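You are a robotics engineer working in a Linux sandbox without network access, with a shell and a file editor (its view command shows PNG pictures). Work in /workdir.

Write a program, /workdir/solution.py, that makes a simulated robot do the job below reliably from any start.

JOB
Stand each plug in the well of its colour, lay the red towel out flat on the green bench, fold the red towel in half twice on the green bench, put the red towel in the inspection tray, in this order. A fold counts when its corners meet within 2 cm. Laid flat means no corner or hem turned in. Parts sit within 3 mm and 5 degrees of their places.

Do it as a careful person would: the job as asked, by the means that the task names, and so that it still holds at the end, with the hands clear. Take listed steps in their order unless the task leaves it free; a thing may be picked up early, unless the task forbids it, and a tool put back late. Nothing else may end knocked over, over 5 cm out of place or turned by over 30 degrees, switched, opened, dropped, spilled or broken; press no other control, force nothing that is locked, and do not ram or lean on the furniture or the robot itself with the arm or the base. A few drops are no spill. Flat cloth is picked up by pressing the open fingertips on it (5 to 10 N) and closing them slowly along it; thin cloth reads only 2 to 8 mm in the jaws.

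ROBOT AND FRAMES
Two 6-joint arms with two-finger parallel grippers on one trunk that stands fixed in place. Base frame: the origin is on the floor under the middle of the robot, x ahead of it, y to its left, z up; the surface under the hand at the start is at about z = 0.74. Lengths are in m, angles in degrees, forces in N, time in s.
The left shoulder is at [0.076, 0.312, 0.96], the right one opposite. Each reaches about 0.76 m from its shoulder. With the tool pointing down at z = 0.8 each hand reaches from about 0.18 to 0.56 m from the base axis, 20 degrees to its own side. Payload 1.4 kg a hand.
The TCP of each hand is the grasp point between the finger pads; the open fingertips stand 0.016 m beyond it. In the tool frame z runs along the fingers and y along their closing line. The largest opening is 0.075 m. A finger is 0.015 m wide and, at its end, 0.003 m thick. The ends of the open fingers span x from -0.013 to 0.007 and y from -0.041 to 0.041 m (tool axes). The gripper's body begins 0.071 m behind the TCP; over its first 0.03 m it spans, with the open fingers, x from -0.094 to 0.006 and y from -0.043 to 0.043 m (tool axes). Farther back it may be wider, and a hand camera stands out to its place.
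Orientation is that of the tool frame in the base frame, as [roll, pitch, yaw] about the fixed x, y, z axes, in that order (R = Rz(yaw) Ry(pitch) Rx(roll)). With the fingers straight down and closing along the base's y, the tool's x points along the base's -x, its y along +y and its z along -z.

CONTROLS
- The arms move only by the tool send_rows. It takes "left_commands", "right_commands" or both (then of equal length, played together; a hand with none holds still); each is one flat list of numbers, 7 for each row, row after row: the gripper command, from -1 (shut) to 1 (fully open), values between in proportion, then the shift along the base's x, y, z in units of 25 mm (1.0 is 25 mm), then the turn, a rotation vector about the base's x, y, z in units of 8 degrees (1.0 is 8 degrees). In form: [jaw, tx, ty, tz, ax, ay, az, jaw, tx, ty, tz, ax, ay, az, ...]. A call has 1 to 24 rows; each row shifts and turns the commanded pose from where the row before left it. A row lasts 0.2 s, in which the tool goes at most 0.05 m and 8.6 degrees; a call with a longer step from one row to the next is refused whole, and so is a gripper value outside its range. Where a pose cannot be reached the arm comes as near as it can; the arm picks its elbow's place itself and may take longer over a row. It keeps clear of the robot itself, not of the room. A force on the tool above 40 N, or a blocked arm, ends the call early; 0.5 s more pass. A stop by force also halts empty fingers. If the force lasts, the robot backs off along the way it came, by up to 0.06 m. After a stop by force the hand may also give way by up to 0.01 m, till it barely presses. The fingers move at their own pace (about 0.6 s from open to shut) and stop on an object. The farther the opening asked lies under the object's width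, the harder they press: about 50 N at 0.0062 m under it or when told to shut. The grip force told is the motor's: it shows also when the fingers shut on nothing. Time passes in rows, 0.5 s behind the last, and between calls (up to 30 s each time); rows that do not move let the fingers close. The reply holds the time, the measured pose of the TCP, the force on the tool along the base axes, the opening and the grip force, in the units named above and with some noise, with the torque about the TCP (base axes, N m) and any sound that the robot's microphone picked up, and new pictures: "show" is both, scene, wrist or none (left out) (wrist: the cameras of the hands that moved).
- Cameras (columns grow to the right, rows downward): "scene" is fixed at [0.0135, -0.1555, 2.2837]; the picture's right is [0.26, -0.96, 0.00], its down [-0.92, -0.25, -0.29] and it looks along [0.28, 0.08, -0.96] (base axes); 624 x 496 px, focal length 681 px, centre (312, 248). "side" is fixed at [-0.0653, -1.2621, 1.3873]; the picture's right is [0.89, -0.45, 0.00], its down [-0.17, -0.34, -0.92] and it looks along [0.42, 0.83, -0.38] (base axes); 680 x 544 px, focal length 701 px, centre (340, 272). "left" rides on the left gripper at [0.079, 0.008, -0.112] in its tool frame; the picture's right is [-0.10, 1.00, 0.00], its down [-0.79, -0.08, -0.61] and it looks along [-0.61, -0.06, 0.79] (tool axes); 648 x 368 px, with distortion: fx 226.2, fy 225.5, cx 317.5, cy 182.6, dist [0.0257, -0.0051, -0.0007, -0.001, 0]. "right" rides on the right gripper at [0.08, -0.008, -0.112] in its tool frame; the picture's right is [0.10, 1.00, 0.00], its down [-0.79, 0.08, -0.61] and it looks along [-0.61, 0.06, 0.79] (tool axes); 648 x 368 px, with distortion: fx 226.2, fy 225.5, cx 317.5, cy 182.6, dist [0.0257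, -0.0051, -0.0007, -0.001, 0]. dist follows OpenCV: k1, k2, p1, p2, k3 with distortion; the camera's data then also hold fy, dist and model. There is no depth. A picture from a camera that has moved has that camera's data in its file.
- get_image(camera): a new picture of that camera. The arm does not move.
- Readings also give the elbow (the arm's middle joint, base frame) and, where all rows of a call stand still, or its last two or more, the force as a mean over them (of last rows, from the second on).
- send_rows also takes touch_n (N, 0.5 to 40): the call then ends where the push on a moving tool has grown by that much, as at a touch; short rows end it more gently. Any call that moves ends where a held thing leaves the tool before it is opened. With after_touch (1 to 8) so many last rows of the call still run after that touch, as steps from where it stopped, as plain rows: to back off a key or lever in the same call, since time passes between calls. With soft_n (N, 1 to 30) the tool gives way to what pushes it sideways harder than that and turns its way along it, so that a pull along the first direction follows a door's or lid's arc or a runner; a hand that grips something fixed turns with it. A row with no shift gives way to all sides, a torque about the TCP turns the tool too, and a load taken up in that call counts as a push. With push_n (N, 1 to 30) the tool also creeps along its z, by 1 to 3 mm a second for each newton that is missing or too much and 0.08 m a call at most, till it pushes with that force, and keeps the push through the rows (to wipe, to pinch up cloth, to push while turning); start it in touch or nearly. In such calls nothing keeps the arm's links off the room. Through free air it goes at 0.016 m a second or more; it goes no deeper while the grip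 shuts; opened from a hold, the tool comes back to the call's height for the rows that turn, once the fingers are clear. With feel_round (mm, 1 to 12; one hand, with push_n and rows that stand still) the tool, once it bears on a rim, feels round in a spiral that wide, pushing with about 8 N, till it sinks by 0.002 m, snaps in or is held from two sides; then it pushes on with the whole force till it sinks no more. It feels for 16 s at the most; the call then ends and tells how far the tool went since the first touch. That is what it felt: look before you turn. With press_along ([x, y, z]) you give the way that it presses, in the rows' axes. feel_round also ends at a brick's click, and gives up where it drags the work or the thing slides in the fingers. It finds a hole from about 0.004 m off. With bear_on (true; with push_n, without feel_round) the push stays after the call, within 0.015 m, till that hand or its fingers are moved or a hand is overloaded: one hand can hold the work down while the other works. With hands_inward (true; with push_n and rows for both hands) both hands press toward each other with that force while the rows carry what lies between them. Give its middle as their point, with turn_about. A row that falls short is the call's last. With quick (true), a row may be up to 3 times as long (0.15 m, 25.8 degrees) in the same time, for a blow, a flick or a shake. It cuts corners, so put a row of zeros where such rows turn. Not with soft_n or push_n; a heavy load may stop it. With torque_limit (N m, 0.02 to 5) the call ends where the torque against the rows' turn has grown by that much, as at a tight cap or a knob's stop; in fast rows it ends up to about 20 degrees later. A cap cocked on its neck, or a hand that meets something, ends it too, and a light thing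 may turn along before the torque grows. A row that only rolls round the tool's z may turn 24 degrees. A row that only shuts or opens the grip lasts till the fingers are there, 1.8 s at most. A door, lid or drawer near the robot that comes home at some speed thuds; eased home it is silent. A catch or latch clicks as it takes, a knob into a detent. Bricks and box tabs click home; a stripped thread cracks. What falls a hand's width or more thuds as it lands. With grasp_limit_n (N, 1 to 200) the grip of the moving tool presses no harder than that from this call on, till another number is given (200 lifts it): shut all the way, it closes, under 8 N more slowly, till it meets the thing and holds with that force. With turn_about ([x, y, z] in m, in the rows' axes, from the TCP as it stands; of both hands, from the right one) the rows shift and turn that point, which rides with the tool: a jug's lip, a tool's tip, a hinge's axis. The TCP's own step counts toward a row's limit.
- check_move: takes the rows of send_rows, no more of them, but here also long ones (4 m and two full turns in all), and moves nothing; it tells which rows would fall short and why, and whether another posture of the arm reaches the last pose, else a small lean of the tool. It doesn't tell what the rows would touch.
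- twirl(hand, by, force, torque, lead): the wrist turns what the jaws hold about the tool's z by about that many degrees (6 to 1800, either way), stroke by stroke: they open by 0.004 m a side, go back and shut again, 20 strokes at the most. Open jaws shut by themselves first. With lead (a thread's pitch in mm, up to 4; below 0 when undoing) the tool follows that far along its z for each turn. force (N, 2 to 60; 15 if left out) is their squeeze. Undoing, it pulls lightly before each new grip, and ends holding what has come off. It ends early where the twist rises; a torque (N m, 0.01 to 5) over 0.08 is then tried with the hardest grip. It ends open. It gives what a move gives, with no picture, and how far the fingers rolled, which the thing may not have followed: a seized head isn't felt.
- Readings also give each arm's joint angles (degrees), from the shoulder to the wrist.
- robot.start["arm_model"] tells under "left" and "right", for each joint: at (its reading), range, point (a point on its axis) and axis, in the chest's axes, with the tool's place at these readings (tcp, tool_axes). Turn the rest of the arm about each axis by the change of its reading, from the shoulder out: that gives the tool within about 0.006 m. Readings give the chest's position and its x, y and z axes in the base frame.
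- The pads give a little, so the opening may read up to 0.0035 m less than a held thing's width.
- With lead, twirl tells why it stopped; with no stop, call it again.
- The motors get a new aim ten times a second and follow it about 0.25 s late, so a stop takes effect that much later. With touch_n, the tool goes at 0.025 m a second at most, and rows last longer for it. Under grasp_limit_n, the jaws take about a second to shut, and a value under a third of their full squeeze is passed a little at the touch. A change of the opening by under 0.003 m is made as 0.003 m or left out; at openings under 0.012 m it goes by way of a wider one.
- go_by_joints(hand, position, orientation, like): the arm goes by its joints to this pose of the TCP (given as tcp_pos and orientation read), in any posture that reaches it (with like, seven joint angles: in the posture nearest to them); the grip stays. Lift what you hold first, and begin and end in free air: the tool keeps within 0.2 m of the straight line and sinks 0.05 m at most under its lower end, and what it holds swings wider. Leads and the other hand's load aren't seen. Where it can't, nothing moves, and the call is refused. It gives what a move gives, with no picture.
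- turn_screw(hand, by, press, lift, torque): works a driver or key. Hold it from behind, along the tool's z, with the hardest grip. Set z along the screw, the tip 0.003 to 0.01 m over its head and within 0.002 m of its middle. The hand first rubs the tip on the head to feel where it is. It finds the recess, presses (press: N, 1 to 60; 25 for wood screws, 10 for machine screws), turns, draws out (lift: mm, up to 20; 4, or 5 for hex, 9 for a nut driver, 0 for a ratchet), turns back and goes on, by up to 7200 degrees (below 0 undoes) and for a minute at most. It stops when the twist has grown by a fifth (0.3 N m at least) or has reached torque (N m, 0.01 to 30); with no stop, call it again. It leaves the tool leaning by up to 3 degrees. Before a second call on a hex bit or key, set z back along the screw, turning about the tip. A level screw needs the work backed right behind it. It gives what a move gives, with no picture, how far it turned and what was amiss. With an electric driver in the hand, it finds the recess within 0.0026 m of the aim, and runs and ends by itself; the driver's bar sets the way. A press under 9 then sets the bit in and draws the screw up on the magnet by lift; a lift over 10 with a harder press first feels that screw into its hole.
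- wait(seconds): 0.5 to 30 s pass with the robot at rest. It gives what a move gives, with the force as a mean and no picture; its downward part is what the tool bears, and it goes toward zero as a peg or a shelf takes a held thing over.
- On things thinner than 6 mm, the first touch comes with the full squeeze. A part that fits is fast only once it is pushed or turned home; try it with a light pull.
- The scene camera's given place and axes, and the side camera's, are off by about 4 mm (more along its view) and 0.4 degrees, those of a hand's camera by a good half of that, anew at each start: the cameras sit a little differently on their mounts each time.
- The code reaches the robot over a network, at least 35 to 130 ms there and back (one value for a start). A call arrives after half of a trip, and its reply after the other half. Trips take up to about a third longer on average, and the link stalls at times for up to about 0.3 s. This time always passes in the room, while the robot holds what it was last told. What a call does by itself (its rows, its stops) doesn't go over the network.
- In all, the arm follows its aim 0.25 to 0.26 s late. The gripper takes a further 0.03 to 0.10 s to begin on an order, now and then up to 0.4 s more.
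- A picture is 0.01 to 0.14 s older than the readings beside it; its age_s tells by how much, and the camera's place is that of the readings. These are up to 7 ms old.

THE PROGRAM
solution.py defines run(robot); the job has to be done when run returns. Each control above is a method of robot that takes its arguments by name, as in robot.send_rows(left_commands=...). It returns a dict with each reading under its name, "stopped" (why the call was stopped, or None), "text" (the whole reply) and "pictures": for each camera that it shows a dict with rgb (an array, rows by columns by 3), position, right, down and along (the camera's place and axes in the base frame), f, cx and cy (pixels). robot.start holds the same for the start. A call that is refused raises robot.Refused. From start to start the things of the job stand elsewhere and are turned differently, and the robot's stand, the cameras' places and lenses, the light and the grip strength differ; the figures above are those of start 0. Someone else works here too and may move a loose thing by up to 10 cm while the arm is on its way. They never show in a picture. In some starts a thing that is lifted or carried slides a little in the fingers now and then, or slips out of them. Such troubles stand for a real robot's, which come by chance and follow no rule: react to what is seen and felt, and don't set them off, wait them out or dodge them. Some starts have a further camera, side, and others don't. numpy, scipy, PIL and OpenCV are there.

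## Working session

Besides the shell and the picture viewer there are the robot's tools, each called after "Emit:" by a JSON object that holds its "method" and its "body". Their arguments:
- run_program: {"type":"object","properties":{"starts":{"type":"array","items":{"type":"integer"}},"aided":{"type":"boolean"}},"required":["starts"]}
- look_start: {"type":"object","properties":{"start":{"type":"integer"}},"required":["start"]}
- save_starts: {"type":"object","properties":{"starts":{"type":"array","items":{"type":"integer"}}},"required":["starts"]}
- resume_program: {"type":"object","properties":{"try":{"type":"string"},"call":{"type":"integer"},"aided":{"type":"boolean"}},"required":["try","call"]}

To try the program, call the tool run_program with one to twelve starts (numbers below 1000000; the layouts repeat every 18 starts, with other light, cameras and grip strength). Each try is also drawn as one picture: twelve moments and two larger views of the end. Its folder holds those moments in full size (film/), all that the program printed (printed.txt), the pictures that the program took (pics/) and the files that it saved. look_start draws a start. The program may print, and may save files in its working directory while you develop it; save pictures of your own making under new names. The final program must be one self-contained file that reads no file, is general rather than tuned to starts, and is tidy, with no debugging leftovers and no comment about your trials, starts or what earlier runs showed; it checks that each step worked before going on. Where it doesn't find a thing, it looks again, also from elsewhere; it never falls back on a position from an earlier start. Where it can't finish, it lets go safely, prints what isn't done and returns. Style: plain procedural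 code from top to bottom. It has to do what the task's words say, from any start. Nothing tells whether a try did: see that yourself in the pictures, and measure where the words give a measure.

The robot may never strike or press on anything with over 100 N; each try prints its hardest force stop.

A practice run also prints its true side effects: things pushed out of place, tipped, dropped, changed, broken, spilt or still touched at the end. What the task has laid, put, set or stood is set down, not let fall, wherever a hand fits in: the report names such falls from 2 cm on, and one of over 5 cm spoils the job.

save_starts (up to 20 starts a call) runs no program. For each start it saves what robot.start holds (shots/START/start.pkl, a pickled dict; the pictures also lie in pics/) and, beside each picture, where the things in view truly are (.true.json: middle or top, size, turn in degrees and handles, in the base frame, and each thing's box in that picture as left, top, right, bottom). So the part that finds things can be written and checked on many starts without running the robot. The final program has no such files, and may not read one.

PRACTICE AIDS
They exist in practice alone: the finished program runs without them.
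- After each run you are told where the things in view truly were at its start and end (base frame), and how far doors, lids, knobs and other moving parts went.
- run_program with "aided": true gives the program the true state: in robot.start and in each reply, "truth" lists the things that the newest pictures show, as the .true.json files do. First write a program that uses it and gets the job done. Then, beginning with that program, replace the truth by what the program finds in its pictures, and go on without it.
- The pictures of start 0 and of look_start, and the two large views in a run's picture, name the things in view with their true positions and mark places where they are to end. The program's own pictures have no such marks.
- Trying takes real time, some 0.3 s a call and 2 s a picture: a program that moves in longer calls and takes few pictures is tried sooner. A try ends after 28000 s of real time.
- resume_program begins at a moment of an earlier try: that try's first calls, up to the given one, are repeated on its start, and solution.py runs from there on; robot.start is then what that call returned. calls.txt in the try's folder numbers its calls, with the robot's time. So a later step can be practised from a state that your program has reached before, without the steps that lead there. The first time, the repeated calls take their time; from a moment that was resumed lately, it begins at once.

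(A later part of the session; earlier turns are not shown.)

```bash
cd /workdir && ls src dev | head -120 && cat dev/bb.sh dev/batch_tail.py dev/variants.py && cat src/76_fold.py
```

```text
dev:
76_G_version.py
76_pleat_version.py
_all.py
a.png
all_body.py
b.png
base0.py
batch_tail.py
bb.sh
build.sh
c.png
call.txt
call14.txt
call41.txt
call5.txt
call6.txt
devtools.py
ends.py
exp_cal.py
exp_now.py
exp_p1.py
exp_p2.py
exp_p3.py
exp_t1.py
exp_t2.py
exp_t3.py
exp_t4.py
exp_t5.py
f2.py
f2s.py
fit0.py
fit1.py
fit2.py
fit3.py
fit4.py
fit5.py
fit6.py
fit7.py
fit8.py
fits.pkl
fl.py
go.sh
last.sh
lays.py
lib.py
lk.py
mk2.py
mk3.py
mkset.py
multi.py
n.sh
nn.sh
obs.pkl
pics.py
q.sh
queue.txt
queue_first.txt
resume.txt
scenes0.png
scenes1.png
scenes2.png
set.pkl
set2.pkl
set3.pkl
src_0950
src_1005
src_1120
src_1200
src_1335
src_1635
src_sweep
t1.py
t10.py
t10_body.py
t11.py
t11_body.py
t12.py
t12_body.py
t13.py
t13_body.py
t14.py
t14_body.py
t15.py
t15_body.py
t16.py
t16_body.py
t17.py
t17_body.py
t18.py
t19.py
t2.py
t20.py
t20_body.py
t21.py
t21_body.py
t22.py
t22_body.py
t23.py
t23_body.py
t24.py
t24_body.py
t25.py
t25_body.py
t26.py
t27.py
t28.py
t29.py
t3.py
t30.py
t31.py
t32.py
t33.py
t34.py
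t35.py
t36.py
t37.py
t38.py
t39.py
t3_body.py
#!/bin/bash
cd /workdir; cat src/*.py dev/devtools.py dev/batch_tail.py dev/variants.py > solution.py; python3 -m py_compile solution.py && wc -l solution.py; python3 -m pyflakes solution.py 2>&1 | head
def toss_plugs(job):
    """dev only: throw the plugs that stand in the towel's way off the bench, by the truth"""
    look_at_bench(job)
    for colour in COLOURS:
        t = true_plug(job, colour)
        if t and t[1] < 15: job.plugs[colour] = Record(foot=at_height(t[0], float(tray_height(job, t[0]))), up=EZ)
    for colour in list(job.plugs):
        plug = job.plugs[colour]
        takes = ways_to_hold(job, surroundings(job, colour), colour, plug.foot, plug.up, HOLDS, range(0, 360, 30))
        job.plugs.pop(colour)
        if not takes or (plug.foot[1] < -0.2 and tray_height(job, plug.foot) == 0): continue
        hold = min(takes.values(), key=lambda h: h.cost); hand = hold.hand
        place = grip_place(colour, plug.foot, EZ, hold.axes); job.arms[hand].opening = 0.04
        try:
            travel(job, hand, place + 0.08 * EZ, hold.axes)
            move(job, {hand: [(place, hold.axes)]}, rest=1); set_jaws(job, hand, 0.0)
            park(job, hand, away=True); set_jaws(job, hand, 0.04)
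        except Trouble as e: note('toss', e)
    job.seated = set(COLOURS)
    job.plugs = {c: Record(foot=well_place(job.rack, c) + WELL_FLOOR * EZ, up=EZ) for c in COLOURS}
_run = run
def run(robot):
    global seat_plugs, unseen_plugs
    n = start_number()
    DEV.force = True
    variants(n)
    if DEV.toss: seat_plugs, unseen_plugs = toss_plugs, lambda job: []
    note('VARIANT', [vars(p) for p in PLEATS])
    try: _run(robot)
    except SystemError as e: print(e)
    except Exception:
        import traceback; traceback.print_exc(); note('CRASH', traceback.format_exc()[-600:])
def variants(n):
    DEV.cap, DEV.toss = 440, True
    k = [54,55,56,57,58,60,61,62,64,65,68,71].index(n)
    vars(PLEATS[1]).update([dict(opening=0.044, lean=0), dict(opening=0.058, lean=0), dict(opening=0.072, lean=36)][k % 3])
    if k % 2: vars(PLEATS[2]).update(opening=0.070, inset=0.020, short=0.036)


# ---------------------------------------------------------------- folding the towel and putting it away

PLEAT_OPENING, PLEAT_SQUEEZE = 0.0425, 25
ONE_LAYER, TWO_LAYERS = (0.0012, 0.02), (0.0029, 0.0055)
RIDGE = Record(lift=0.055, pull=0.010, inset=0.028, push=8.0, shift=-0.001, start=0.10, aside=0.02, stroke=0.04, upright=0.0)
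EDGE_OPENING, EDGE_INSET = 0.056, 0.014


def pleat_holds(job, around, hand, point, closing, opening, dip=0.0):
    """Ways to pinch up a pleat across a line through a point, with all leans that will do."""
    spot = Record(point=point, closing=heading(closing), opening=opening, cost=0.0)
    holds = [hold for lean in (0, 12, 22, 30, 38, 46, 54) for hold in pinch_holds(job, around, hand, [spot], [lean])]
    return [Record(**{**vars(hold), "axes": dipped(hold.axes, closing, dip)}) for hold in holds]


def hold_pose(hold):
    return ground_place(hold.point, hold.axes), hold.axes


def carry_keys(holds, way, stops, tilt, slack):
    """Keys that lift a pleat to the first stop's height, turn it square to a way, and lead its middle through the stops.
    The fingers tilt to point back along the way. Two hands leave some slack between them."""
    turned = rotation(EZ * wrapped(2 * (heading(way) - holds[0].closing)) / 2)
    tips = [hold_pose(hold)[0] + TIP * hold.axes[:, 2] for hold in holds]
    middle, keys = np.mean(tips, 0), {}
    for hold, point in zip(holds, tips):
        aside = at_height(point - middle - slack / 2 * unit(point - middle), 0.0)
        keys[hold.hand] = [(at_height(middle + aside, height), hold.axes) for height in (0.04, stops[0][2])]
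        keys[hold.hand] += [(stop + turned @ aside, rotation(np.cross(EZ, way) * tilt) @ turned @ hold.axes) for stop in stops]
    return keys


def best_carry(job, choices, way, stops, tilt, slack=0.0):
    """The best plan to lead a pleat through stops, from choices of holds for one hand or for both; or None."""
    plans = []
    for holds in choices:
        keys = carry_keys(holds, way, stops, tilt, slack)
        strain = sum(ramp(reach(job, hand, point - TIP * axes[:, 2], axes), 6, -30) for hand in keys for point, axes in keys[hand][1::2])
        balls = [arm_balls(job, hold.hand, motor_joints(job, hold.hand, *hold_pose(hold)), hold.opening) for hold in holds]
        gap = arm_gap(*balls) if len(balls) == 2 else 1.0
        if gap > 0.008:
            plans.append(Record(cost=sum(hold.cost for hold in holds) + 6 * strain + 4 * ramp(gap, 0.025, 0.008),
                                holds=holds, way=way, keys=keys, starts={hold.hand: hold_pose(hold) for hold in holds}))
    for plan in sorted(plans, key=lambda plan: plan.cost)[:40]:
        plan.paths = tip_paths(job, plan.keys, plan.starts)
        if plan.paths:
            return plan
    return None


def take_pleats(job, poses, widths, push=FIRM_PUSH, squeeze=PLEAT_SQUEEZE, creep=np.zeros(3)):
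    """Pinch up pleats at these poses. True if the jaws read between two widths; else a pleat lacks a layer or has jammed,
    and they are smoothed out again."""
    creeps, opening = dict.fromkeys(poses, creep), job.arms[next(iter(poses))].opening
    press(job, poses, push)
    rub(job, creeps, 0.0, squeeze, push)
    side_shot(job, True); towel_truth(job, "pleat"); [hand_view(job, hand) for hand in poses if DEV.wrist]  #DEV
    if all(widths[0] < job.reply[hand + "_grip_width"] < widths[1] for hand in poses):
        return True
    rub(job, creeps, opening, push=push)
    return False


def carry(job, plan):
    """Lift the pleats that the hands hold and lead them along a plan's paths. They rest before they go down."""
    hands, across = list(plan.paths), np.cross(EZ, direction(plan.holds[0].closing))
    offsets = {hand: (pose(job, hand)[0] - plan.starts[hand][0]) @ across * across for hand in hands}
    heights = np.array([place[2] + TIP * axes[2, 2] for place, axes in plan.paths[hands[0]]])
    tops = np.flatnonzero((heights[:-1] > heights.max() - 0.002) & (np.diff(heights) < -0.002)) + 1
    for part, rest in zip(map(slice, [0, *tops], [*tops, None]), [5] * len(tops) + [1]):
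        pursue(job, {hand: [(place + offsets[hand], axes) for place, axes in plan.paths[hand][part]] for hand in hands}, speed=0.08, rest=rest)
        [state(job, hand, "  carried", tip(job, hand), np.degrees(np.arcsin(pose(job, hand)[1][:, 2] @ plan.way))) for hand in hands]  #DEV
        side_shot(job, True); towel_truth(job, "carried")  #DEV


def release(job, hands, way, opening=0.016, back=0.02):
    """Open the jaws on a pleat that was laid down along a way, and draw the fingers off it."""
    set_jaws(job, hands, opening, rows=2)
    ends = {hand: pose(job, hand) for hand in hands}
    move(job, {hand: [(place + back * way + up * EZ, axes) for up in (0.6 * back, 0.07)] for hand, (place, axes) in ends.items()}, speed=0.06)


def stroke(job, hand, start, by):
    """Stroke the top layer of the towel with shut fingers, beside the other hand."""
    other = arm_balls(job, other_hand(hand), read_joints(job, other_hand(hand)), 0.004)

    def merit(axes):
        gaps = [room(job, hand, motor_joints(job, hand, ground_place(start + step, axes), axes), 0.004, other) for step in (0.06 * EZ, 0 * by, by)]
        return min(*gaps, 0.04) - 0.02 * axes[2, 2]

    ends = [eased(job, hand, *upright(job, hand, start + by, yaw)) for yaw in np.radians(range(-150, 91, 20))]
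    axes = max((axes for _, axes in filter(None, ends)), key=merit, default=None)
    if axes is None:
        raise Trouble("the towel cannot be stroked where it lies")
    note("STROKE", start, merit(axes), np.degrees(tool_yaw(axes)), np.degrees(np.arccos(-axes[2, 2])))  #DEV
    job.arms[hand].opening, place = 0.004, ground_place(start, axes)
    travel(job, hand, place + 0.05 * EZ, axes, height=0.06, beside=True)
    press(job, {hand: (place, axes)}, LIGHT_PUSH)
    state(job, hand, "  stroke", tip(job, hand))  #DEV
    move(job, {hand: [(pose(job, hand)[0] + by, axes)]}, speed=0.04, push_n=LIGHT_PUSH, press_along=[0, 0, -1])
    state(job, hand, "  stroked", tip(job, hand))  #DEV
    go_vertically(job, hand, 0.07)


def fold_sides(towel, folds):
    """The two sides whose middles the next fold joins, the left one first."""
    sides = sides_of(towel)
    first = 1 if folds == 0 or sides[1].span + sides[3].span > sides[0].span + sides[2].span else 0
    return sorted(sides[first::2], key=lambda side: side.inward[1])


def plan_fold(job, towel, folds):
    """Both hands lift the towel by the line of the fold, so that it hangs in half, and lay it down toward the robot."""
    around, sides = surroundings(job), fold_sides(towel, folds)
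    ahead = unit(np.cross(sides[0].tip - sides[1].tip, EZ))
    points = [side.tip + inset * side.inward + (RIDGE.shift if folds else 0.002) * ahead
              for side, inset in zip(sides, (EDGE_INSET, RIDGE.inset if folds else EDGE_INSET))]
    choices = list(itertools.product(*(pleat_holds(job, around, hand, point, ahead, PLEAT_OPENING) for hand, point in zip(HANDS, points))))
    for hold in {id(pair[1]): pair[1] for pair in choices}.values(): hold.cost += folds * RIDGE.upright * (1 + hold.axes[2, 2])  #DEV
    end = np.array([max(between_arms(job)[0] + 0.255, -0.29), towel_home(job)[1], 0.0])
    depth, run = (TOWEL_SIDE - PLEAT_OPENING) / 2 + 0.006, min(lay_lane(job, TOWEL_SIDE)[0][0] - end[0], 0.32)
    ways = ([at_height(end + to_go * EX, height) for to_go, height in
             ((run - less, depth + 0.03), (run - less, depth + 0.001), (0.135, depth - 0.018), (0.035, 0.022), (0.0, 0.012))] for less in (0.0, 0.04, 0.08))
    plan = next(filter(None, (best_carry(job, choices, -EX, stops, np.radians(46), 0.003) for stops in ways)), None)
    note("FOLD", folds, plan and (plan.cost, [(h.point, round(np.degrees(wrapped(h.yaw))), round(np.degrees(np.arccos(min(1, -h.axes[2, 2]))))) for h in plan.holds]))  #DEV
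    return plan


def plan_turn(job, towel):
    """Plan to turn the half towel so that its long sides lie to the left and the right, with the hems at the right."""
    ends = fold_sides(towel, 0)
    points = {hand: end.tip + 0.06 * end.inward for hand, end in zip(HANDS, ends)}
    square, middle = wrapped(np.pi / 2 - heading(ends[0].tip - ends[1].tip)), (ends[0].tip + ends[1].tip) / 2
    plans = (plan_slide(job, points, middle, [(towel_home(job) + 0.008 * EX, square - turn)]) for turn in np.radians([90, 75, 60]))
    return next(filter(None, plans), None)


def plan_tray(job, towel):
    """One hand takes the edge that faces the tray, and draws the towel in over the rim."""
    side, way = sides_of(towel)[1], rotation(EZ * job.rack[2]) @ -EY
    end = in_rack(job.rack, [TRAY_AHEAD, 0.0, 0.0]) + ((towel.middle - side.tip) @ side.inward - 0.026) * way
    stops = [at_height(end - back * way, z) for back, z in ((0.22, 0.08), (0.10, 0.08), (0.03, 0.045), (0.0, 0.028), (0.0, 0.018))]
    around, point = surroundings(job), side.tip + EDGE_INSET * side.inward
    choices = [[hold] for hand in HANDS for hold in pleat_holds(job, around, hand, point, side.inward, EDGE_OPENING, 0.08)]
    return best_carry(job, choices, way, stops, np.radians(30))


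def is_in_tray(job, towel):
    local = (towel.outline - in_rack(job.rack, [TRAY_AHEAD, 0.0, 0.0])) @ rotation(EZ * job.rack[2])
    return np.abs(local).max() < TRAY_HALF + 0.004


def begin(job, towel, plan):
    """Bring the hands above the holds of a plan. Returns the poses to press at; None if the towel has moved."""
    if plan is None:
        raise Trouble("the hands cannot take the towel where it lies")
    return approach(job, towel, plan.starts, plan.holds[0].opening)


def fold_once(job, towel):
    plan = plan_fold(job, towel, 0)
    poses = begin(job, towel, plan)
    if not (poses and take_pleats(job, poses, ONE_LAYER)):
        return False
    carry(job, plan)
    release(job, HANDS, plan.way)
    return True


def turn_half(job, towel):
    return slide(job, towel, plan_turn(job, towel))


def fold_again(job, towel):
    """At the hems the fingers would gather the top layer alone. So the left hand first lifts the closed edge, which makes
    both layers arch. At the end it strokes the top layer taut, while the right hand still holds the fold."""
    plan = plan_fold(job, towel, 1)
    poses = begin(job, towel, plan)
    if not (poses and take_pleats(job, {"left": poses["left"]}, ONE_LAYER)):
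        return False
    (left, left_axes), (right, right_axes) = poses["left"], poses["right"]
    across = unit(plan.holds[1].point - plan.holds[0].point)
    for more in (0.0, 0.02, 0.04):
        move(job, {"left": [(left + (RIDGE.lift + more) * EZ + (RIDGE.pull + more / 3) * across, left_axes)]}, speed=0.06, rest=1)
        if take_pleats(job, {"right": (right - more / 2 * across, right_axes)}, TWO_LAYERS, RIDGE.push):
            break
        rise(job, ["right"], 0.03)
    else:
        return False
    carry(job, plan)
    release(job, ["left"], plan.way)
    stroke(job, "left", at_height(tip(job, "right"), 0.004) - RIDGE.start * plan.way - RIDGE.aside * EY, -RIDGE.stroke * plan.way)
    release(job, ["right"], plan.way)
    return True


def draw_into_tray(job, towel):
    plan = plan_tray(job, towel)
    poses = begin(job, towel, plan)
    if not (poses and take_pleats(job, poses, (0.0028, 0.03), squeeze=FULL_SQUEEZE, creep=0.5 * direction(plan.holds[0].closing))):
        return False
    carry(job, plan)
    release(job, list(poses), plan.way, 0.034, 0.035)
    return True


def fold_and_put_away(job):
    """From flat, go through the steps for as long as the towel keeps the shape that it should have. True if it ends in the tray."""
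    for folds, step in ((0, fold_once), (1, turn_half), (1, fold_again), (2, draw_into_tray)):
        if step.__name__ in DEV.skip: continue  #DEV
        for _ in range(4):
            towel = find_towel(job)
            checkpoint(job, step.__name__)  #DEV
            if folds and not has_shape(towel, folds):
                return False
            done = step(job, towel)
            let_go(job)
            if done:
                break
        else:
            return False
    towel = find_towel(job)
    checkpoint(job, "end")  #DEV
    note("IN TRAY", is_in_tray(job, towel), (towel.middle - in_rack(job.rack, [TRAY_AHEAD, 0.0, 0.0])) * 1000)  #DEV
    return has_shape(towel, 2) and is_in_tray(job, towel)
```

```bash
cd /workdir && cat src/75_slide.py src/90_run.py src/72_outline.py && cat dev/devtools.py
```

```text
# ---------------------------------------------------------------- sliding the towel along the bench

def approach(job, towel, poses, opening):
    """Bring hands above these poses and look. Returns the poses less the arms' drift; None if the towel has moved."""
    middle, found = np.mean([place for place, _ in poses.values()], 0), {}
    for hand, (place, axes) in poses.items():
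        job.arms[hand].opening = opening
        apart = unit(place - middle) * max(0.11 - length(place - middle), 0)
        travel(job, hand, place + apart + 0.06 * EZ, axes, beside=bool(found), rest=1)
        view = hand_view(job, hand)
        if not shows_towel(view, towel):
            return None
        found[hand] = place - at_height(drift(job, hand, view), 0.0), axes
    return found


def on_floor(place, axes, floor=0.0):
    """This pose, raised or lowered until the lowest part of the sliding fingertips is at the floor's height."""
    lowest = min(axes[2] @ [x, side * SLIDE_OPENING / 2, TIP] for x in (-0.010, 0.006) for side in (-1, 1))
    return at_height(place, floor - lowest), axes


def plan_slide(job, points, anchor, stops, stretch=0.0):
    """Plan for hands to press on points of the towel and slide it, so that an anchor on it goes through stops;
    each is a place and the turn since the start. The hands may also draw apart. None if that cannot be done."""
    stops = np.array([np.r_[place[:2], turn] for place, turn in [(anchor, 0.0)] + stops])
    steps = np.vstack([stops[:1]] + [np.linspace(a, b, 2 + int(abs(b[2] - a[2]) / 0.25))[1:] for a, b in zip(stops, stops[1:])])
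    choices = {hand: [] for hand in points}
    for hand, yaw in itertools.product(points, np.radians([0, 30, -30, 60, -60, 90, -90])):
        offset = at_height(points[hand] - anchor, 0.0)
        keys = [(at_height(step, 0.004) + rotation(EZ * step[2]) @ (offset + apart * unit(offset)), tool_axes(yaw + step[2]))
                for step, apart in zip(steps, np.linspace(0, stretch / 2, len(steps)))]
        poses = list(itertools.takewhile(bool, (eased(job, hand, *key) for key in keys)))
        leans = np.arccos(np.minimum([-axes[2, 2] for _, axes in poses], 1))
        if len(poses) == len(keys) and leans.max() < 0.9:
            choices[hand].append(Record(cost=abs(yaw) + 3 * leans.mean() + 3 * np.ptp(leans), keys=keys, start=poses[0]))
    for ways in sorted(itertools.product(*choices.values()), key=lambda ways: sum(way.cost for way in ways))[:8]:
        starts = {hand: way.start for hand, way in zip(points, ways)}
        paths = tip_paths(job, {hand: way.keys for hand, way in zip(points, ways)}, starts)
        if paths:
            return Record(cost=sum(way.cost for way in ways), starts=starts, paths=paths)
    return None


def glide(job, plan, poses):
    """Lead hands that were pressed down at these poses along the paths of a plan."""
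    floors = {hand: pose(job, hand)[0][2] - poses[hand][0][2] for hand in poses}
    note("slide", plan.cost, floors)  #DEV
    done = move(job, {hand: [on_floor(*step, floors[hand]) for step in plan.paths[hand]] for hand in poses},
                speed=0.06, push_n=LIGHT_PUSH, press_along=[0, 0, -1])
    [state(job, hand, "slid") for hand in poses]  #DEV
    return done


def slide(job, towel, plan):
    """Carry out a plan to slide the towel; the hands stay on it. True if that was done."""
    poses = plan and approach(job, towel, {hand: on_floor(*start) for hand, start in plan.starts.items()}, SLIDE_OPENING)
    if not poses:
        return False
    press(job, poses, LIGHT_PUSH)
    return glide(job, plan, poses)


def towel_home(job):
    """Where the middle of the towel lies best while it is flat."""
    return lay_lane(job, TOWEL_SIDE)[1] + 0.16 * EX


def plan_comb(job, towel):
    """Plans to draw the towel's near side over the edge of the bench, and to pull it home by its far side."""
    near, _, far, _ = sides_of(towel)
    over = np.clip(TOWEL_SIDE + 0.015 - length(far.tip - near.tip), 0.05, 0.075)
    lane, square = lay_lane(job, TOWEL_SIDE)[1], -heading(near.inward)
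    middle = near.tip + (lane[0] + BENCH_HALF[0] + over) * near.inward
    aside = np.cross(EZ, near.inward) * (near.span / 2 - 0.06)
    end = np.array([lane[0], np.clip(near.tip[1], lane[1] - 0.04, lane[1] + 0.04), 0.0])
    out = plan_slide(job, {"left": middle + aside, "right": middle - aside}, middle, [(end + 0.06 * EX, square), (end, square)])
    middle = end + rotation(EZ * square) @ (far.tip + 0.045 * far.inward - middle)
    aside = rotation(EZ * square) @ np.cross(far.inward, EZ) * (far.span / 2 - 0.06)
    home = towel_home(job) + (TOWEL_SIDE / 2 - 0.045) * EX, np.pi / 2 - heading(aside)
    return out, out and plan_slide(job, {"left": middle + aside, "right": middle - aside}, middle, [home], 0.008)


def comb(job, towel):
    """Let the near side hang over the edge of the bench, where whatever is turned in falls open, and pull it back.
    One hand always presses on the towel, so that it cannot slide off."""
    out, back = plan_comb(job, towel)
    if not back:
        return False
    note("COMB")  #DEV
    if slide(job, towel, out):
        poses = {hand: on_floor(*start) for hand, start in back.starts.items()}
        for hand, (place, axes) in poses.items():
            go_vertically(job, hand, 0.05)
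            move(job, {hand: [(place + 0.05 * EZ, axes)]})
            press(job, {hand: (place, axes)}, LIGHT_PUSH)
        glide(job, back, poses)
    return True


def iron(job, towel):
    """Open each corner that is turned in: one finger pins the towel while the other strokes outward over it."""
    holds, around = [], surroundings(job)
    for corner in four_corners(towel):
        point = corner.meeting + np.clip(2 * corner.missing + 0.015, 0.05, 0.13) * corner.inward
        spots = [Record(point=point, closing=heading(corner.inward) + turn, opening=0.014, cost=(turn / 0.3) ** 2) for turn in (0, -0.4, 0.4)]
        if corner.missing > CORNER_MISSING:
            holds += sorted((hold for hand in HANDS for hold in pinch_holds(job, around, hand, spots)), key=lambda hold: hold.cost)[:1]
    for hold in holds:
        note("IRON", hold.hand, hold.point, hold.cost)  #DEV
        inward = direction(hold.closing)
        axes = dipped(hold.axes, inward, -0.03)
        poses = approach(job, towel, {hold.hand: (ground_place(hold.point, axes), axes)}, hold.opening)
        if not poses:
            break
        press(job, poses, FIRM_PUSH)
        rub(job, {hold.hand: 0.5 * inward}, FULL_OPEN - 0.001)
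    return bool(holds)


def stretch(job, towel):
    """Pull out the ridges between the two corners that they bring nearest together."""
    for pair in corner_pairs(towel):
        ends = sorted((corner.meeting + 0.06 * corner.inward for corner in pair.corners), key=lambda end: -end[1])
        middle = np.mean(ends, 0)
        plan = pair.short > SPAN_SHORT and plan_slide(job, dict(zip(HANDS, ends)), middle, [(middle, 0.0)], 0.02 + 0.5 * pair.short)
        if plan:
            note("STRETCH", pair.short, ends)  #DEV
            slide(job, towel, plan)
            return True
    return False


def smooth(job, towel, done):
    """Do the next step that a towel needs which lies open but for a strip, corners or ridges, and add it to those done.
    False if none is left to try."""
    if towel.area < 0.7 * TOWEL_SIDE ** 2 or not fills_rectangle(towel):
        return False
    near, right, far, left = (TOWEL_SIDE - side.span for side in sides_of(towel))
    steps = [] if max(near, far) > 0.07 else [comb] if max(left, right) > 0.022 else [iron, stretch, comb]
    for step in steps + ([stretch] if comb in done and max(left, right) < 0.04 else []):
        if done.count(step) < 2 + (step is stretch) and step(job, towel):
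            done.append(step)
            return True
    return False


def plan_hem_lay(job, towel):
    plans = [(hem, plan_hem(job, towel, hem)) for hem in hems(towel)[:4] if hem.cost < 6]
    return min(((2 * hem.cost + 0.3 * plan.cost, plan) for hem, plan in plans if plan), key=lambda pair: pair[0], default=(0, None))[1]


def flatten(job):
    """Lay the towel out and smooth it, until it is seen to lie flat where it can be folded."""
    done, hem_lays = [], 0
    for _ in range(50):
        towel = find_towel(job)
        checkpoint(job, "s%d" % DEV.calls)  #DEV
        if is_flat(towel, 1 + 0.1 * len(done)) and plan_fold(job, towel, 0):
            return
        try:
            if not smooth(job, towel, done):
                plan = plan_hem_lay(job, towel) if hem_lays < 3 and towel.area > 0.55 * TOWEL_SIDE ** 2 else None
                done, hem_lays = [], hem_lays + 1 if plan else 0
                note("BY HEM" if plan else "DRAG")  #DEV
                if plan:
                    take_and_lay(job, plan)
                else:
                    lay_by_ends(job, towel)
            let_go(job)
        except (Slipped, Trouble) as trouble:
            print("Starting again with the towel:", trouble)
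            note("SLIPPED", repr(trouble))  #DEV
            set_down(job)
    raise Trouble("the towel would not lie flat")


# ---------------------------------------------------------------- the whole job

def unseen_plugs(job):
    """The colours of the plugs that no close look shows in their wells."""
    unseen = list(COLOURS)
    for point in itertools.islice(viewpoints(job, in_rack(job.rack, WELLS_MIDDLE)), 4):
        travel(job, point.hand, point.place, point.axes, rest=1)
        view = hand_view(job, point.hand)
        unseen = [colour for colour in unseen if not shows_seated(job, view, colour)]
        if not unseen:
            break
    return unseen


def do_towel(job):
    """Flatten the towel, fold it and put it away; begin again from flat whenever a step has spoilt it."""
    for _ in range(8):
        flatten(job)
        try:
            if fold_and_put_away(job):
                return
            print("The towel is not as it should be; starting again from flat.")
        except (Slipped, Trouble) as trouble:
            print("Starting again with the towel:", trouble)
            set_down(job)
        note("AGAIN")  #DEV
    raise Trouble("the towel is not folded and in the tray")


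def run(robot):
    robot = Spy(robot)  #DEV
    job, undone = new_job(robot), ["plugs in their wells", "towel flattened, folded twice and in the tray"]
    try:
        survey(job)
        for hand in HANDS:
            calibrate(job, hand)
        checkpoint(job, "cal")  #DEV
        seat_plugs(job)
        checkpoint(job, "plugs")  #DEV
        undone = undone[1:]
        do_towel(job)
        undone = ["%s plug in its well" % colour for colour in unseen_plugs(job)]
        look_at_bench(job)
    except (Trouble, Slipped, robot.Refused) as trouble:
        print("Stopped:", trouble)
        let_go(job)
    print("Not done: " + "; ".join(undone) if undone else "The job is done.")


# ---------------------------------------------------------------- the towel's outline

def towel_in(view, z=0.004):
    """What a view shows of the towel: the places that it covers, its outline (anticlockwise), middle and area; or None."""
    red = (top_view(view, view.red, z) > 0.5) & (top_view(view, view.hidden, z) < 0.5)
    parts = blobs(grown(shrunk(grown(red, 1), 2), 1))
    if not parts or parts[0].sum() * CELL ** 2 < 0.002:
        return None
    covered = ndimage.binary_fill_holes(parts[0])
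    points = at_height(map_place(np.argwhere(covered)), 0.0)
    border = cv2.findContours(covered.astype(np.uint8), cv2.RETR_EXTERNAL, cv2.CHAIN_APPROX_NONE)[0][0][:, 0, ::-1]
    return Record(covered=covered, points=points, outline=at_height(map_place(border), 0.0),
                  middle=points.mean(0), area=len(points) * CELL ** 2)


def corner_near(towel, end):
    """A tip of the outline, the way inward from it, and the angle that the towel fills round it."""
    near = towel.points[length(towel.points - end) < 0.045]
    return Record(tip=end, inward=unit(near.mean(0) - end), angle=2 * len(near) * CELL ** 2 / 0.045 ** 2)


def outermost(towel, outward):
    out = towel.outline @ outward
    end = towel.outline[np.argmax(out)]
    return corner_near(towel, towel.outline[(out > out.max() - 0.002) & (length(towel.outline - end) < 0.01)].mean(0))


def corner_shift(view, corner):
    """How far from its known place a close view shows a corner; None if it doesn't show it."""
    steps = np.arange(-0.05, 0.05, 0.001)
    points = corner.tip + at_height(np.stack(np.meshgrid(steps, steps), -1), 0.003)
    pixels = project(view, points)
    red = shrunk((sample(view.red, pixels) > 0.35) & (sample(view.hidden, pixels) < 0.5) & in_picture(view, pixels), 1)
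    offsets = at_height(points[red] - corner.tip, 0.0)
    if len(offsets) < 100:
        return None
    out = -offsets @ corner.inward - 0.25 * np.abs(offsets @ np.cross(EZ, corner.inward))
    moved = offsets[out > out.max() - 0.002].mean(0)
    return moved - 0.001 * corner.inward if length(moved) < 0.04 else None


def outline_corners(towel):
    """The tips of the outline, anticlockwise."""
    corners = []
    for corner in sorted((outermost(towel, direction(angle)) for angle in np.radians(np.arange(0, 360, 15))), key=lambda corner: corner.angle):
        if all(length(corner.tip - other.tip) > 0.035 for other in corners):
            corners.append(corner)
    return sorted(corners, key=lambda corner: heading(corner.tip - towel.middle))


def hems(towel):
    """Pairs of tips that may be the two ends of one side of the towel, with the towel on the left of the way from
    the first to the second; the likeliest first. The far one is best: it trailed when the towel was laid out."""
    found = []
    for first, second in itertools.permutations(outline_corners(towel), 2):
        span, along = length(second.tip - first.tip), unit(second.tip - first.tip)
        beyond = np.max((towel.outline - first.tip) @ np.cross(along, EZ))
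        chord = np.linspace(first.tip, second.tip, 12)
        wavy = length(chord[:, None] - towel.outline).min(1).max()
        if 0.24 < span < 0.38 and beyond < 0.035 and wavy < 0.045:
            blunt = sum((max(np.degrees(corner.angle) - 105, 0) / 15) ** 2 + (max(75 - np.degrees(corner.angle), 0) / 30) ** 2
                        for corner in (first, second))
            short = (max(TOWEL_SIDE - 0.015 - span, 0) / 0.03) ** 2
            found.append(Record(cost=blunt + short + (max(beyond, wavy) / 0.025) ** 2 + 1.5 * (1 - along[1]), ends=(first, second)))
    return sorted(found, key=lambda hem: hem.cost)


def four_corners(towel):
    """The corners (anticlockwise) of a towel that lies about as a rectangle. Beside its tip, each has the place where
    the lines of its two sides meet."""
    middle, short, long, yaw = bounding_rectangle(towel.outline)
    offsets, lines = towel.outline - at_height(middle, 0.0), []
    for side in range(4):
        out, along = direction(yaw + side * np.pi / 2), direction(yaw + (side + 1) * np.pi / 2)
        near = (np.abs(offsets @ along) < 0.38 * (long, short)[side % 2]) & (offsets @ out > 0)
        slope, reach = np.polyfit(offsets[near] @ along, offsets[near] @ out + CELL / 2, 1) if near.sum() > 4 else (0.0, 0.0)
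        lines.append(np.r_[(out - slope * along)[:2], reach])
    corners = []
    for side in range(4):
        pair, outward = np.array([lines[side - 1], lines[side]]), direction(yaw + (side - 0.5) * np.pi / 2)
        meeting = at_height(middle + np.linalg.lstsq(pair[:, :2], pair[:, 2], rcond=None)[0], 0.0)
        end = outermost(towel, outward).tip
        corners.append(Record(tip=end, inward=-outward, meeting=meeting, missing=(meeting - end) @ outward))
    return corners


def corner_pairs(towel):
    """Each two corners, with the share that their distance is short of the flat towel's; the shortest first."""
    corners = four_corners(towel)
    pairs = [Record(corners=(corners[a], corners[b]),
                    short=1 - length(corners[a].meeting - corners[b].meeting) / TOWEL_SIDE / np.sqrt(1 + (b - a == 2)))
             for a, b in itertools.combinations(range(4), 2)]
    return sorted(pairs, key=lambda pair: -pair.short)


def sides_of(towel):
    """The near, right, far and left side of a towel that lies about as a rectangle: the middle, the way inward and the length."""
    corners = four_corners(towel)
    sides = [Record(tip=(a.meeting + b.meeting) / 2, inward=unit(np.cross(EZ, b.meeting - a.meeting)), span=length(b.meeting - a.meeting))
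             for a, b in zip(corners, corners[1:] + corners[:1])]
    near = int(np.argmax([side.inward[0] for side in sides]))
    return sides[near:] + sides[:near]


def fills_rectangle(towel):
    _, short, long, _ = bounding_rectangle(towel.outline)
    return towel.area > 0.82 * short * long


def is_flat(towel, allowance=1.0):
    """Whether the outline is the whole square: no corner is missing, and no ridge draws two corners together."""
    note("FLAT", round(towel.area / TOWEL_SIDE ** 2, 3), fills_rectangle(towel) and (np.array([c.missing for c in four_corners(towel)]) * 1000, np.array([p.short for p in corner_pairs(towel)]) * 100))  #DEV
    return (fills_rectangle(towel) and towel.area > 0.955 * TOWEL_SIDE ** 2 and corner_pairs(towel)[0].short < SPAN_SHORT * allowance
            and max(corner.missing for corner in four_corners(towel)) < CORNER_MISSING * allowance)


def has_shape(towel, folds):
    """Whether the outline is that of the towel laid flat and folded in half so many times."""
    if not fills_rectangle(towel):
        return False
    spans = np.sort([side.span for side in sides_of(towel)])
    missing = max(corner.missing for corner in four_corners(towel))
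    note("SHAPE", folds, round(towel.area / TOWEL_SIDE ** 2, 3), spans * 1000, missing * 1000)  #DEV
    over = spans - TOWEL_SIDE * np.where(np.arange(4) < 2 * folds, 0.5, 1.0)
    return (over.min() > -0.015 and over.max() < 0.012 + 0.004 * folds and missing < 0.0125 + 0.004 * folds
            and towel.area > (0.955 - 0.04 * folds) * TOWEL_SIDE ** 2 / 2 ** folds)


def shows_towel(view, towel):
    """Whether a hand's view shows the towel where it was."""
    near = length(map_points()[..., :2] - view.tool[0][:2]) < 0.16
    seen = near & (top_view(view, 1 - view.hidden, 0.006) > 0.99)
    wrong = seen & ((top_view(view, view.red, 0.010) > 0.3) & ~grown(towel.covered, 8)
                    | (top_view(view, view.bench) > 0.5) & shrunk(towel.covered, 6))
    note("  wrong", round(wrong.sum() * CELL ** 2 * 1e4, 1))  #DEV
    return wrong.sum() * CELL ** 2 < 0.0015


def find_towel(job):
    """The towel as the scene camera shows it, or else as a hand's camera does."""
    towel = towel_in(look_at_bench(job))
    towel_truth(job, "look"); side_shot(job)  #DEV
    for x, y in itertools.product((-0.25, 0.0), (0.0, 0.3, -0.3)):
        point = None if towel else next(viewpoints(job, np.array([x, y, 0.0])), None)
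        if point:
            travel(job, point.hand, point.place, point.axes, rest=1)
            towel = towel_in(scene_view(job)) or towel_in(hand_view(job, point.hand))
    if towel is None:
        raise Trouble("the towel was not found")
    return towel


import pickle, os, sys, time
DEV = Record(n=0, notes=None, truth=None, truth0=None, calls=0, force=False, skip=(), last=None, cap=100000, side=False, wrist=False, t0=time.time())
def note(*a):
    if DEV.notes is None:
        DEV.notes = open('notes.txt', 'w') if os.path.exists('calls.txt') or '/runs/' in os.getcwd() else sys.stdout
    with np.printoptions(precision=3, suppress=True, linewidth=200):
        print('[%d]' % DEV.calls, *[round(float(x), 4) if isinstance(x, (float, np.floating)) else x for x in a], file=DEV.notes, flush=True)
def dev_view(job, name, view, picture):
    if '/runs/' not in os.getcwd(): return
    DEV.n += 1
    os.makedirs('v', exist_ok=True)
    d = {k: v for k, v in vars(view).items() if k not in ('rgb', 'soft', 'light', 'bench', 'wood', 'red', 'hidden', 'shades')}
    d['png'] = cv2.imencode('.png', np.asarray(picture['rgb'])[..., ::-1])[1]
    d['hid'] = cv2.imencode('.png', (view.hidden > 0.5).astype(np.uint8))[1]; d.pop('gripper', None); d.update(rack=job.rack, leaflet=job.leaflet and vars(job.leaflet), truth0=DEV.truth0)
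    d.update(truth=DEV.truth, origin=job.origin, frame=job.frame, calls=DEV.calls, name=name)
    pickle.dump(d, open('v/%03d_%s.pkl' % (DEV.n, name), 'wb'))
    view.tag = DEV.n
class Spy:
    def __init__(s, robot):
        s._r = robot; s.start = robot.start; s.Refused = robot.Refused; DEV.truth = DEV.truth0 = robot.start.get('truth')
    def __getattr__(s, name):
        f = getattr(s._r, name)
        def g(**kw):
            DEV.calls += 1
            if DEV.calls > DEV.cap: note('CAP'); DEV.cap = 100000; raise Trouble('cap') if False else SystemError('call cap')
            r = f(**kw)
            if r.get('pictures'): DEV.truth = r.get('truth')
            if r.get('stopped') and 'touch' not in r['stopped']: note('STOP', r['stopped'][:110])
            for k in r:
                if 'sound' in k or 'heard' in k: note('SOUND', k, r[k])
            return r
        return g
def true_thing(job, name):
    found = [t for t in DEV.truth or [] if t['name'] == name]
    return found[-1] if found else None
def true_frame(truth, frame):
    b = [t for t in truth if t['name'] == 'green bench' and 'top' in t][0]
    yaw = heading(frame[:, 0]); y = np.radians(b['yaw']); y += np.round((yaw - y) / (np.pi / 2)) * np.pi / 2
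    return np.array(b['top']), rotation(EZ * y)
def to_bench(job, p):
    o, f = true_frame(DEV.truth0, job.frame) if DEV.truth0 else (job.origin, job.frame)
    return (np.asarray(p, float) - o) @ f
def checkpoint(job, name):
    note('CHECKPOINT', name, 'call', DEV.calls, 'clock', job.reply.get('clock'))
    pickle.dump(({k: v for k, v in vars(job).items() if k not in ('robot', 'reply')}, DEV.calls), open('state_%s.pkl' % name, 'wb'))
def restore(robot, path):
    d, DEV.calls = pickle.load(open(path, 'rb'))
    job = Record(robot=robot, **d)
    job.reply = robot.wait(seconds=0.5); DEV.calls = int(open('/workdir/dev/call%d.txt' % start_number()).read())
    for h in HANDS:
        if job.reply[h + '_grip_width'] > 0.015: job.arms[h].opening = job.reply[h + '_grip_width']; job.arms[h].least_width = -1.0
    return job
def state(job, h, tag='', *more):
    r = job.reply; note(tag, h, pose(job, h)[0], 'F', r[h + '_force'], 'w', r[h + '_grip_width'], r[h + '_grip_force'], (r['stopped'] or '')[:16], *more)
def true_plug(job, colour):
    t = true_thing(job, colour + ' setting plug')
    return t and (to_bench(job, t['centre']), t['tilt'])
def check_plug(job, colour, fit, foot=None):
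    t = true_plug(job, colour)
    note('  plug', colour, fit and round(float(fit.score), 2), fit and t and (fit.foot + 0.028 * fit.up - t[0]) * 1000, t, fit and np.degrees(np.arccos(fit.up[2])), '' if foot is None else (fit.foot - foot) * 1000)
def check_held(job, hand, colour, view, grip, fit):
    t = true_plug(job, colour)
    note('  held', colour, 'w', job.reply[hand + '_grip_width'], round(float(fit.score), 2), t and ((view.tool[0] + view.tool[1] @ grip + 0.028 * EZ - t[0]) * 1000, (fit.foot + 0.028 * EZ - t[0]) * 1000, t[1]), 'drift', drift(job, hand, view) * 1000)
def towel_truth(job, tag=''):
    t = true_thing(job, 'red towel')
    if not t: return None
    C = to_bench(job, t['own_corners'])
    note('TOWEL', tag, C.ravel(), 'open', t['lies_open'], 'top', round(t['top_z'] - 0.74, 3), 'gaps', np.array([length(a - b) for a, b in itertools.combinations(C, 2)]).round(3) * 1000)
    return C
def side_shot(job, must=False):
    if not DEV.truth0: return
    if 'side' in job.robot.start['pictures'] or DEV.side: job.robot.get_image(camera='side')
    elif must: job.robot.get_image(camera='scene')
def start_number():
    import re
    return int(re.findall(r'start(\d+)', os.getcwd())[-1])

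def about_right(towel, folds):
    return fills_rectangle(towel) and 0.8 < towel.area / TOWEL_SIDE ** 2 * 2 ** folds < 1.15
```

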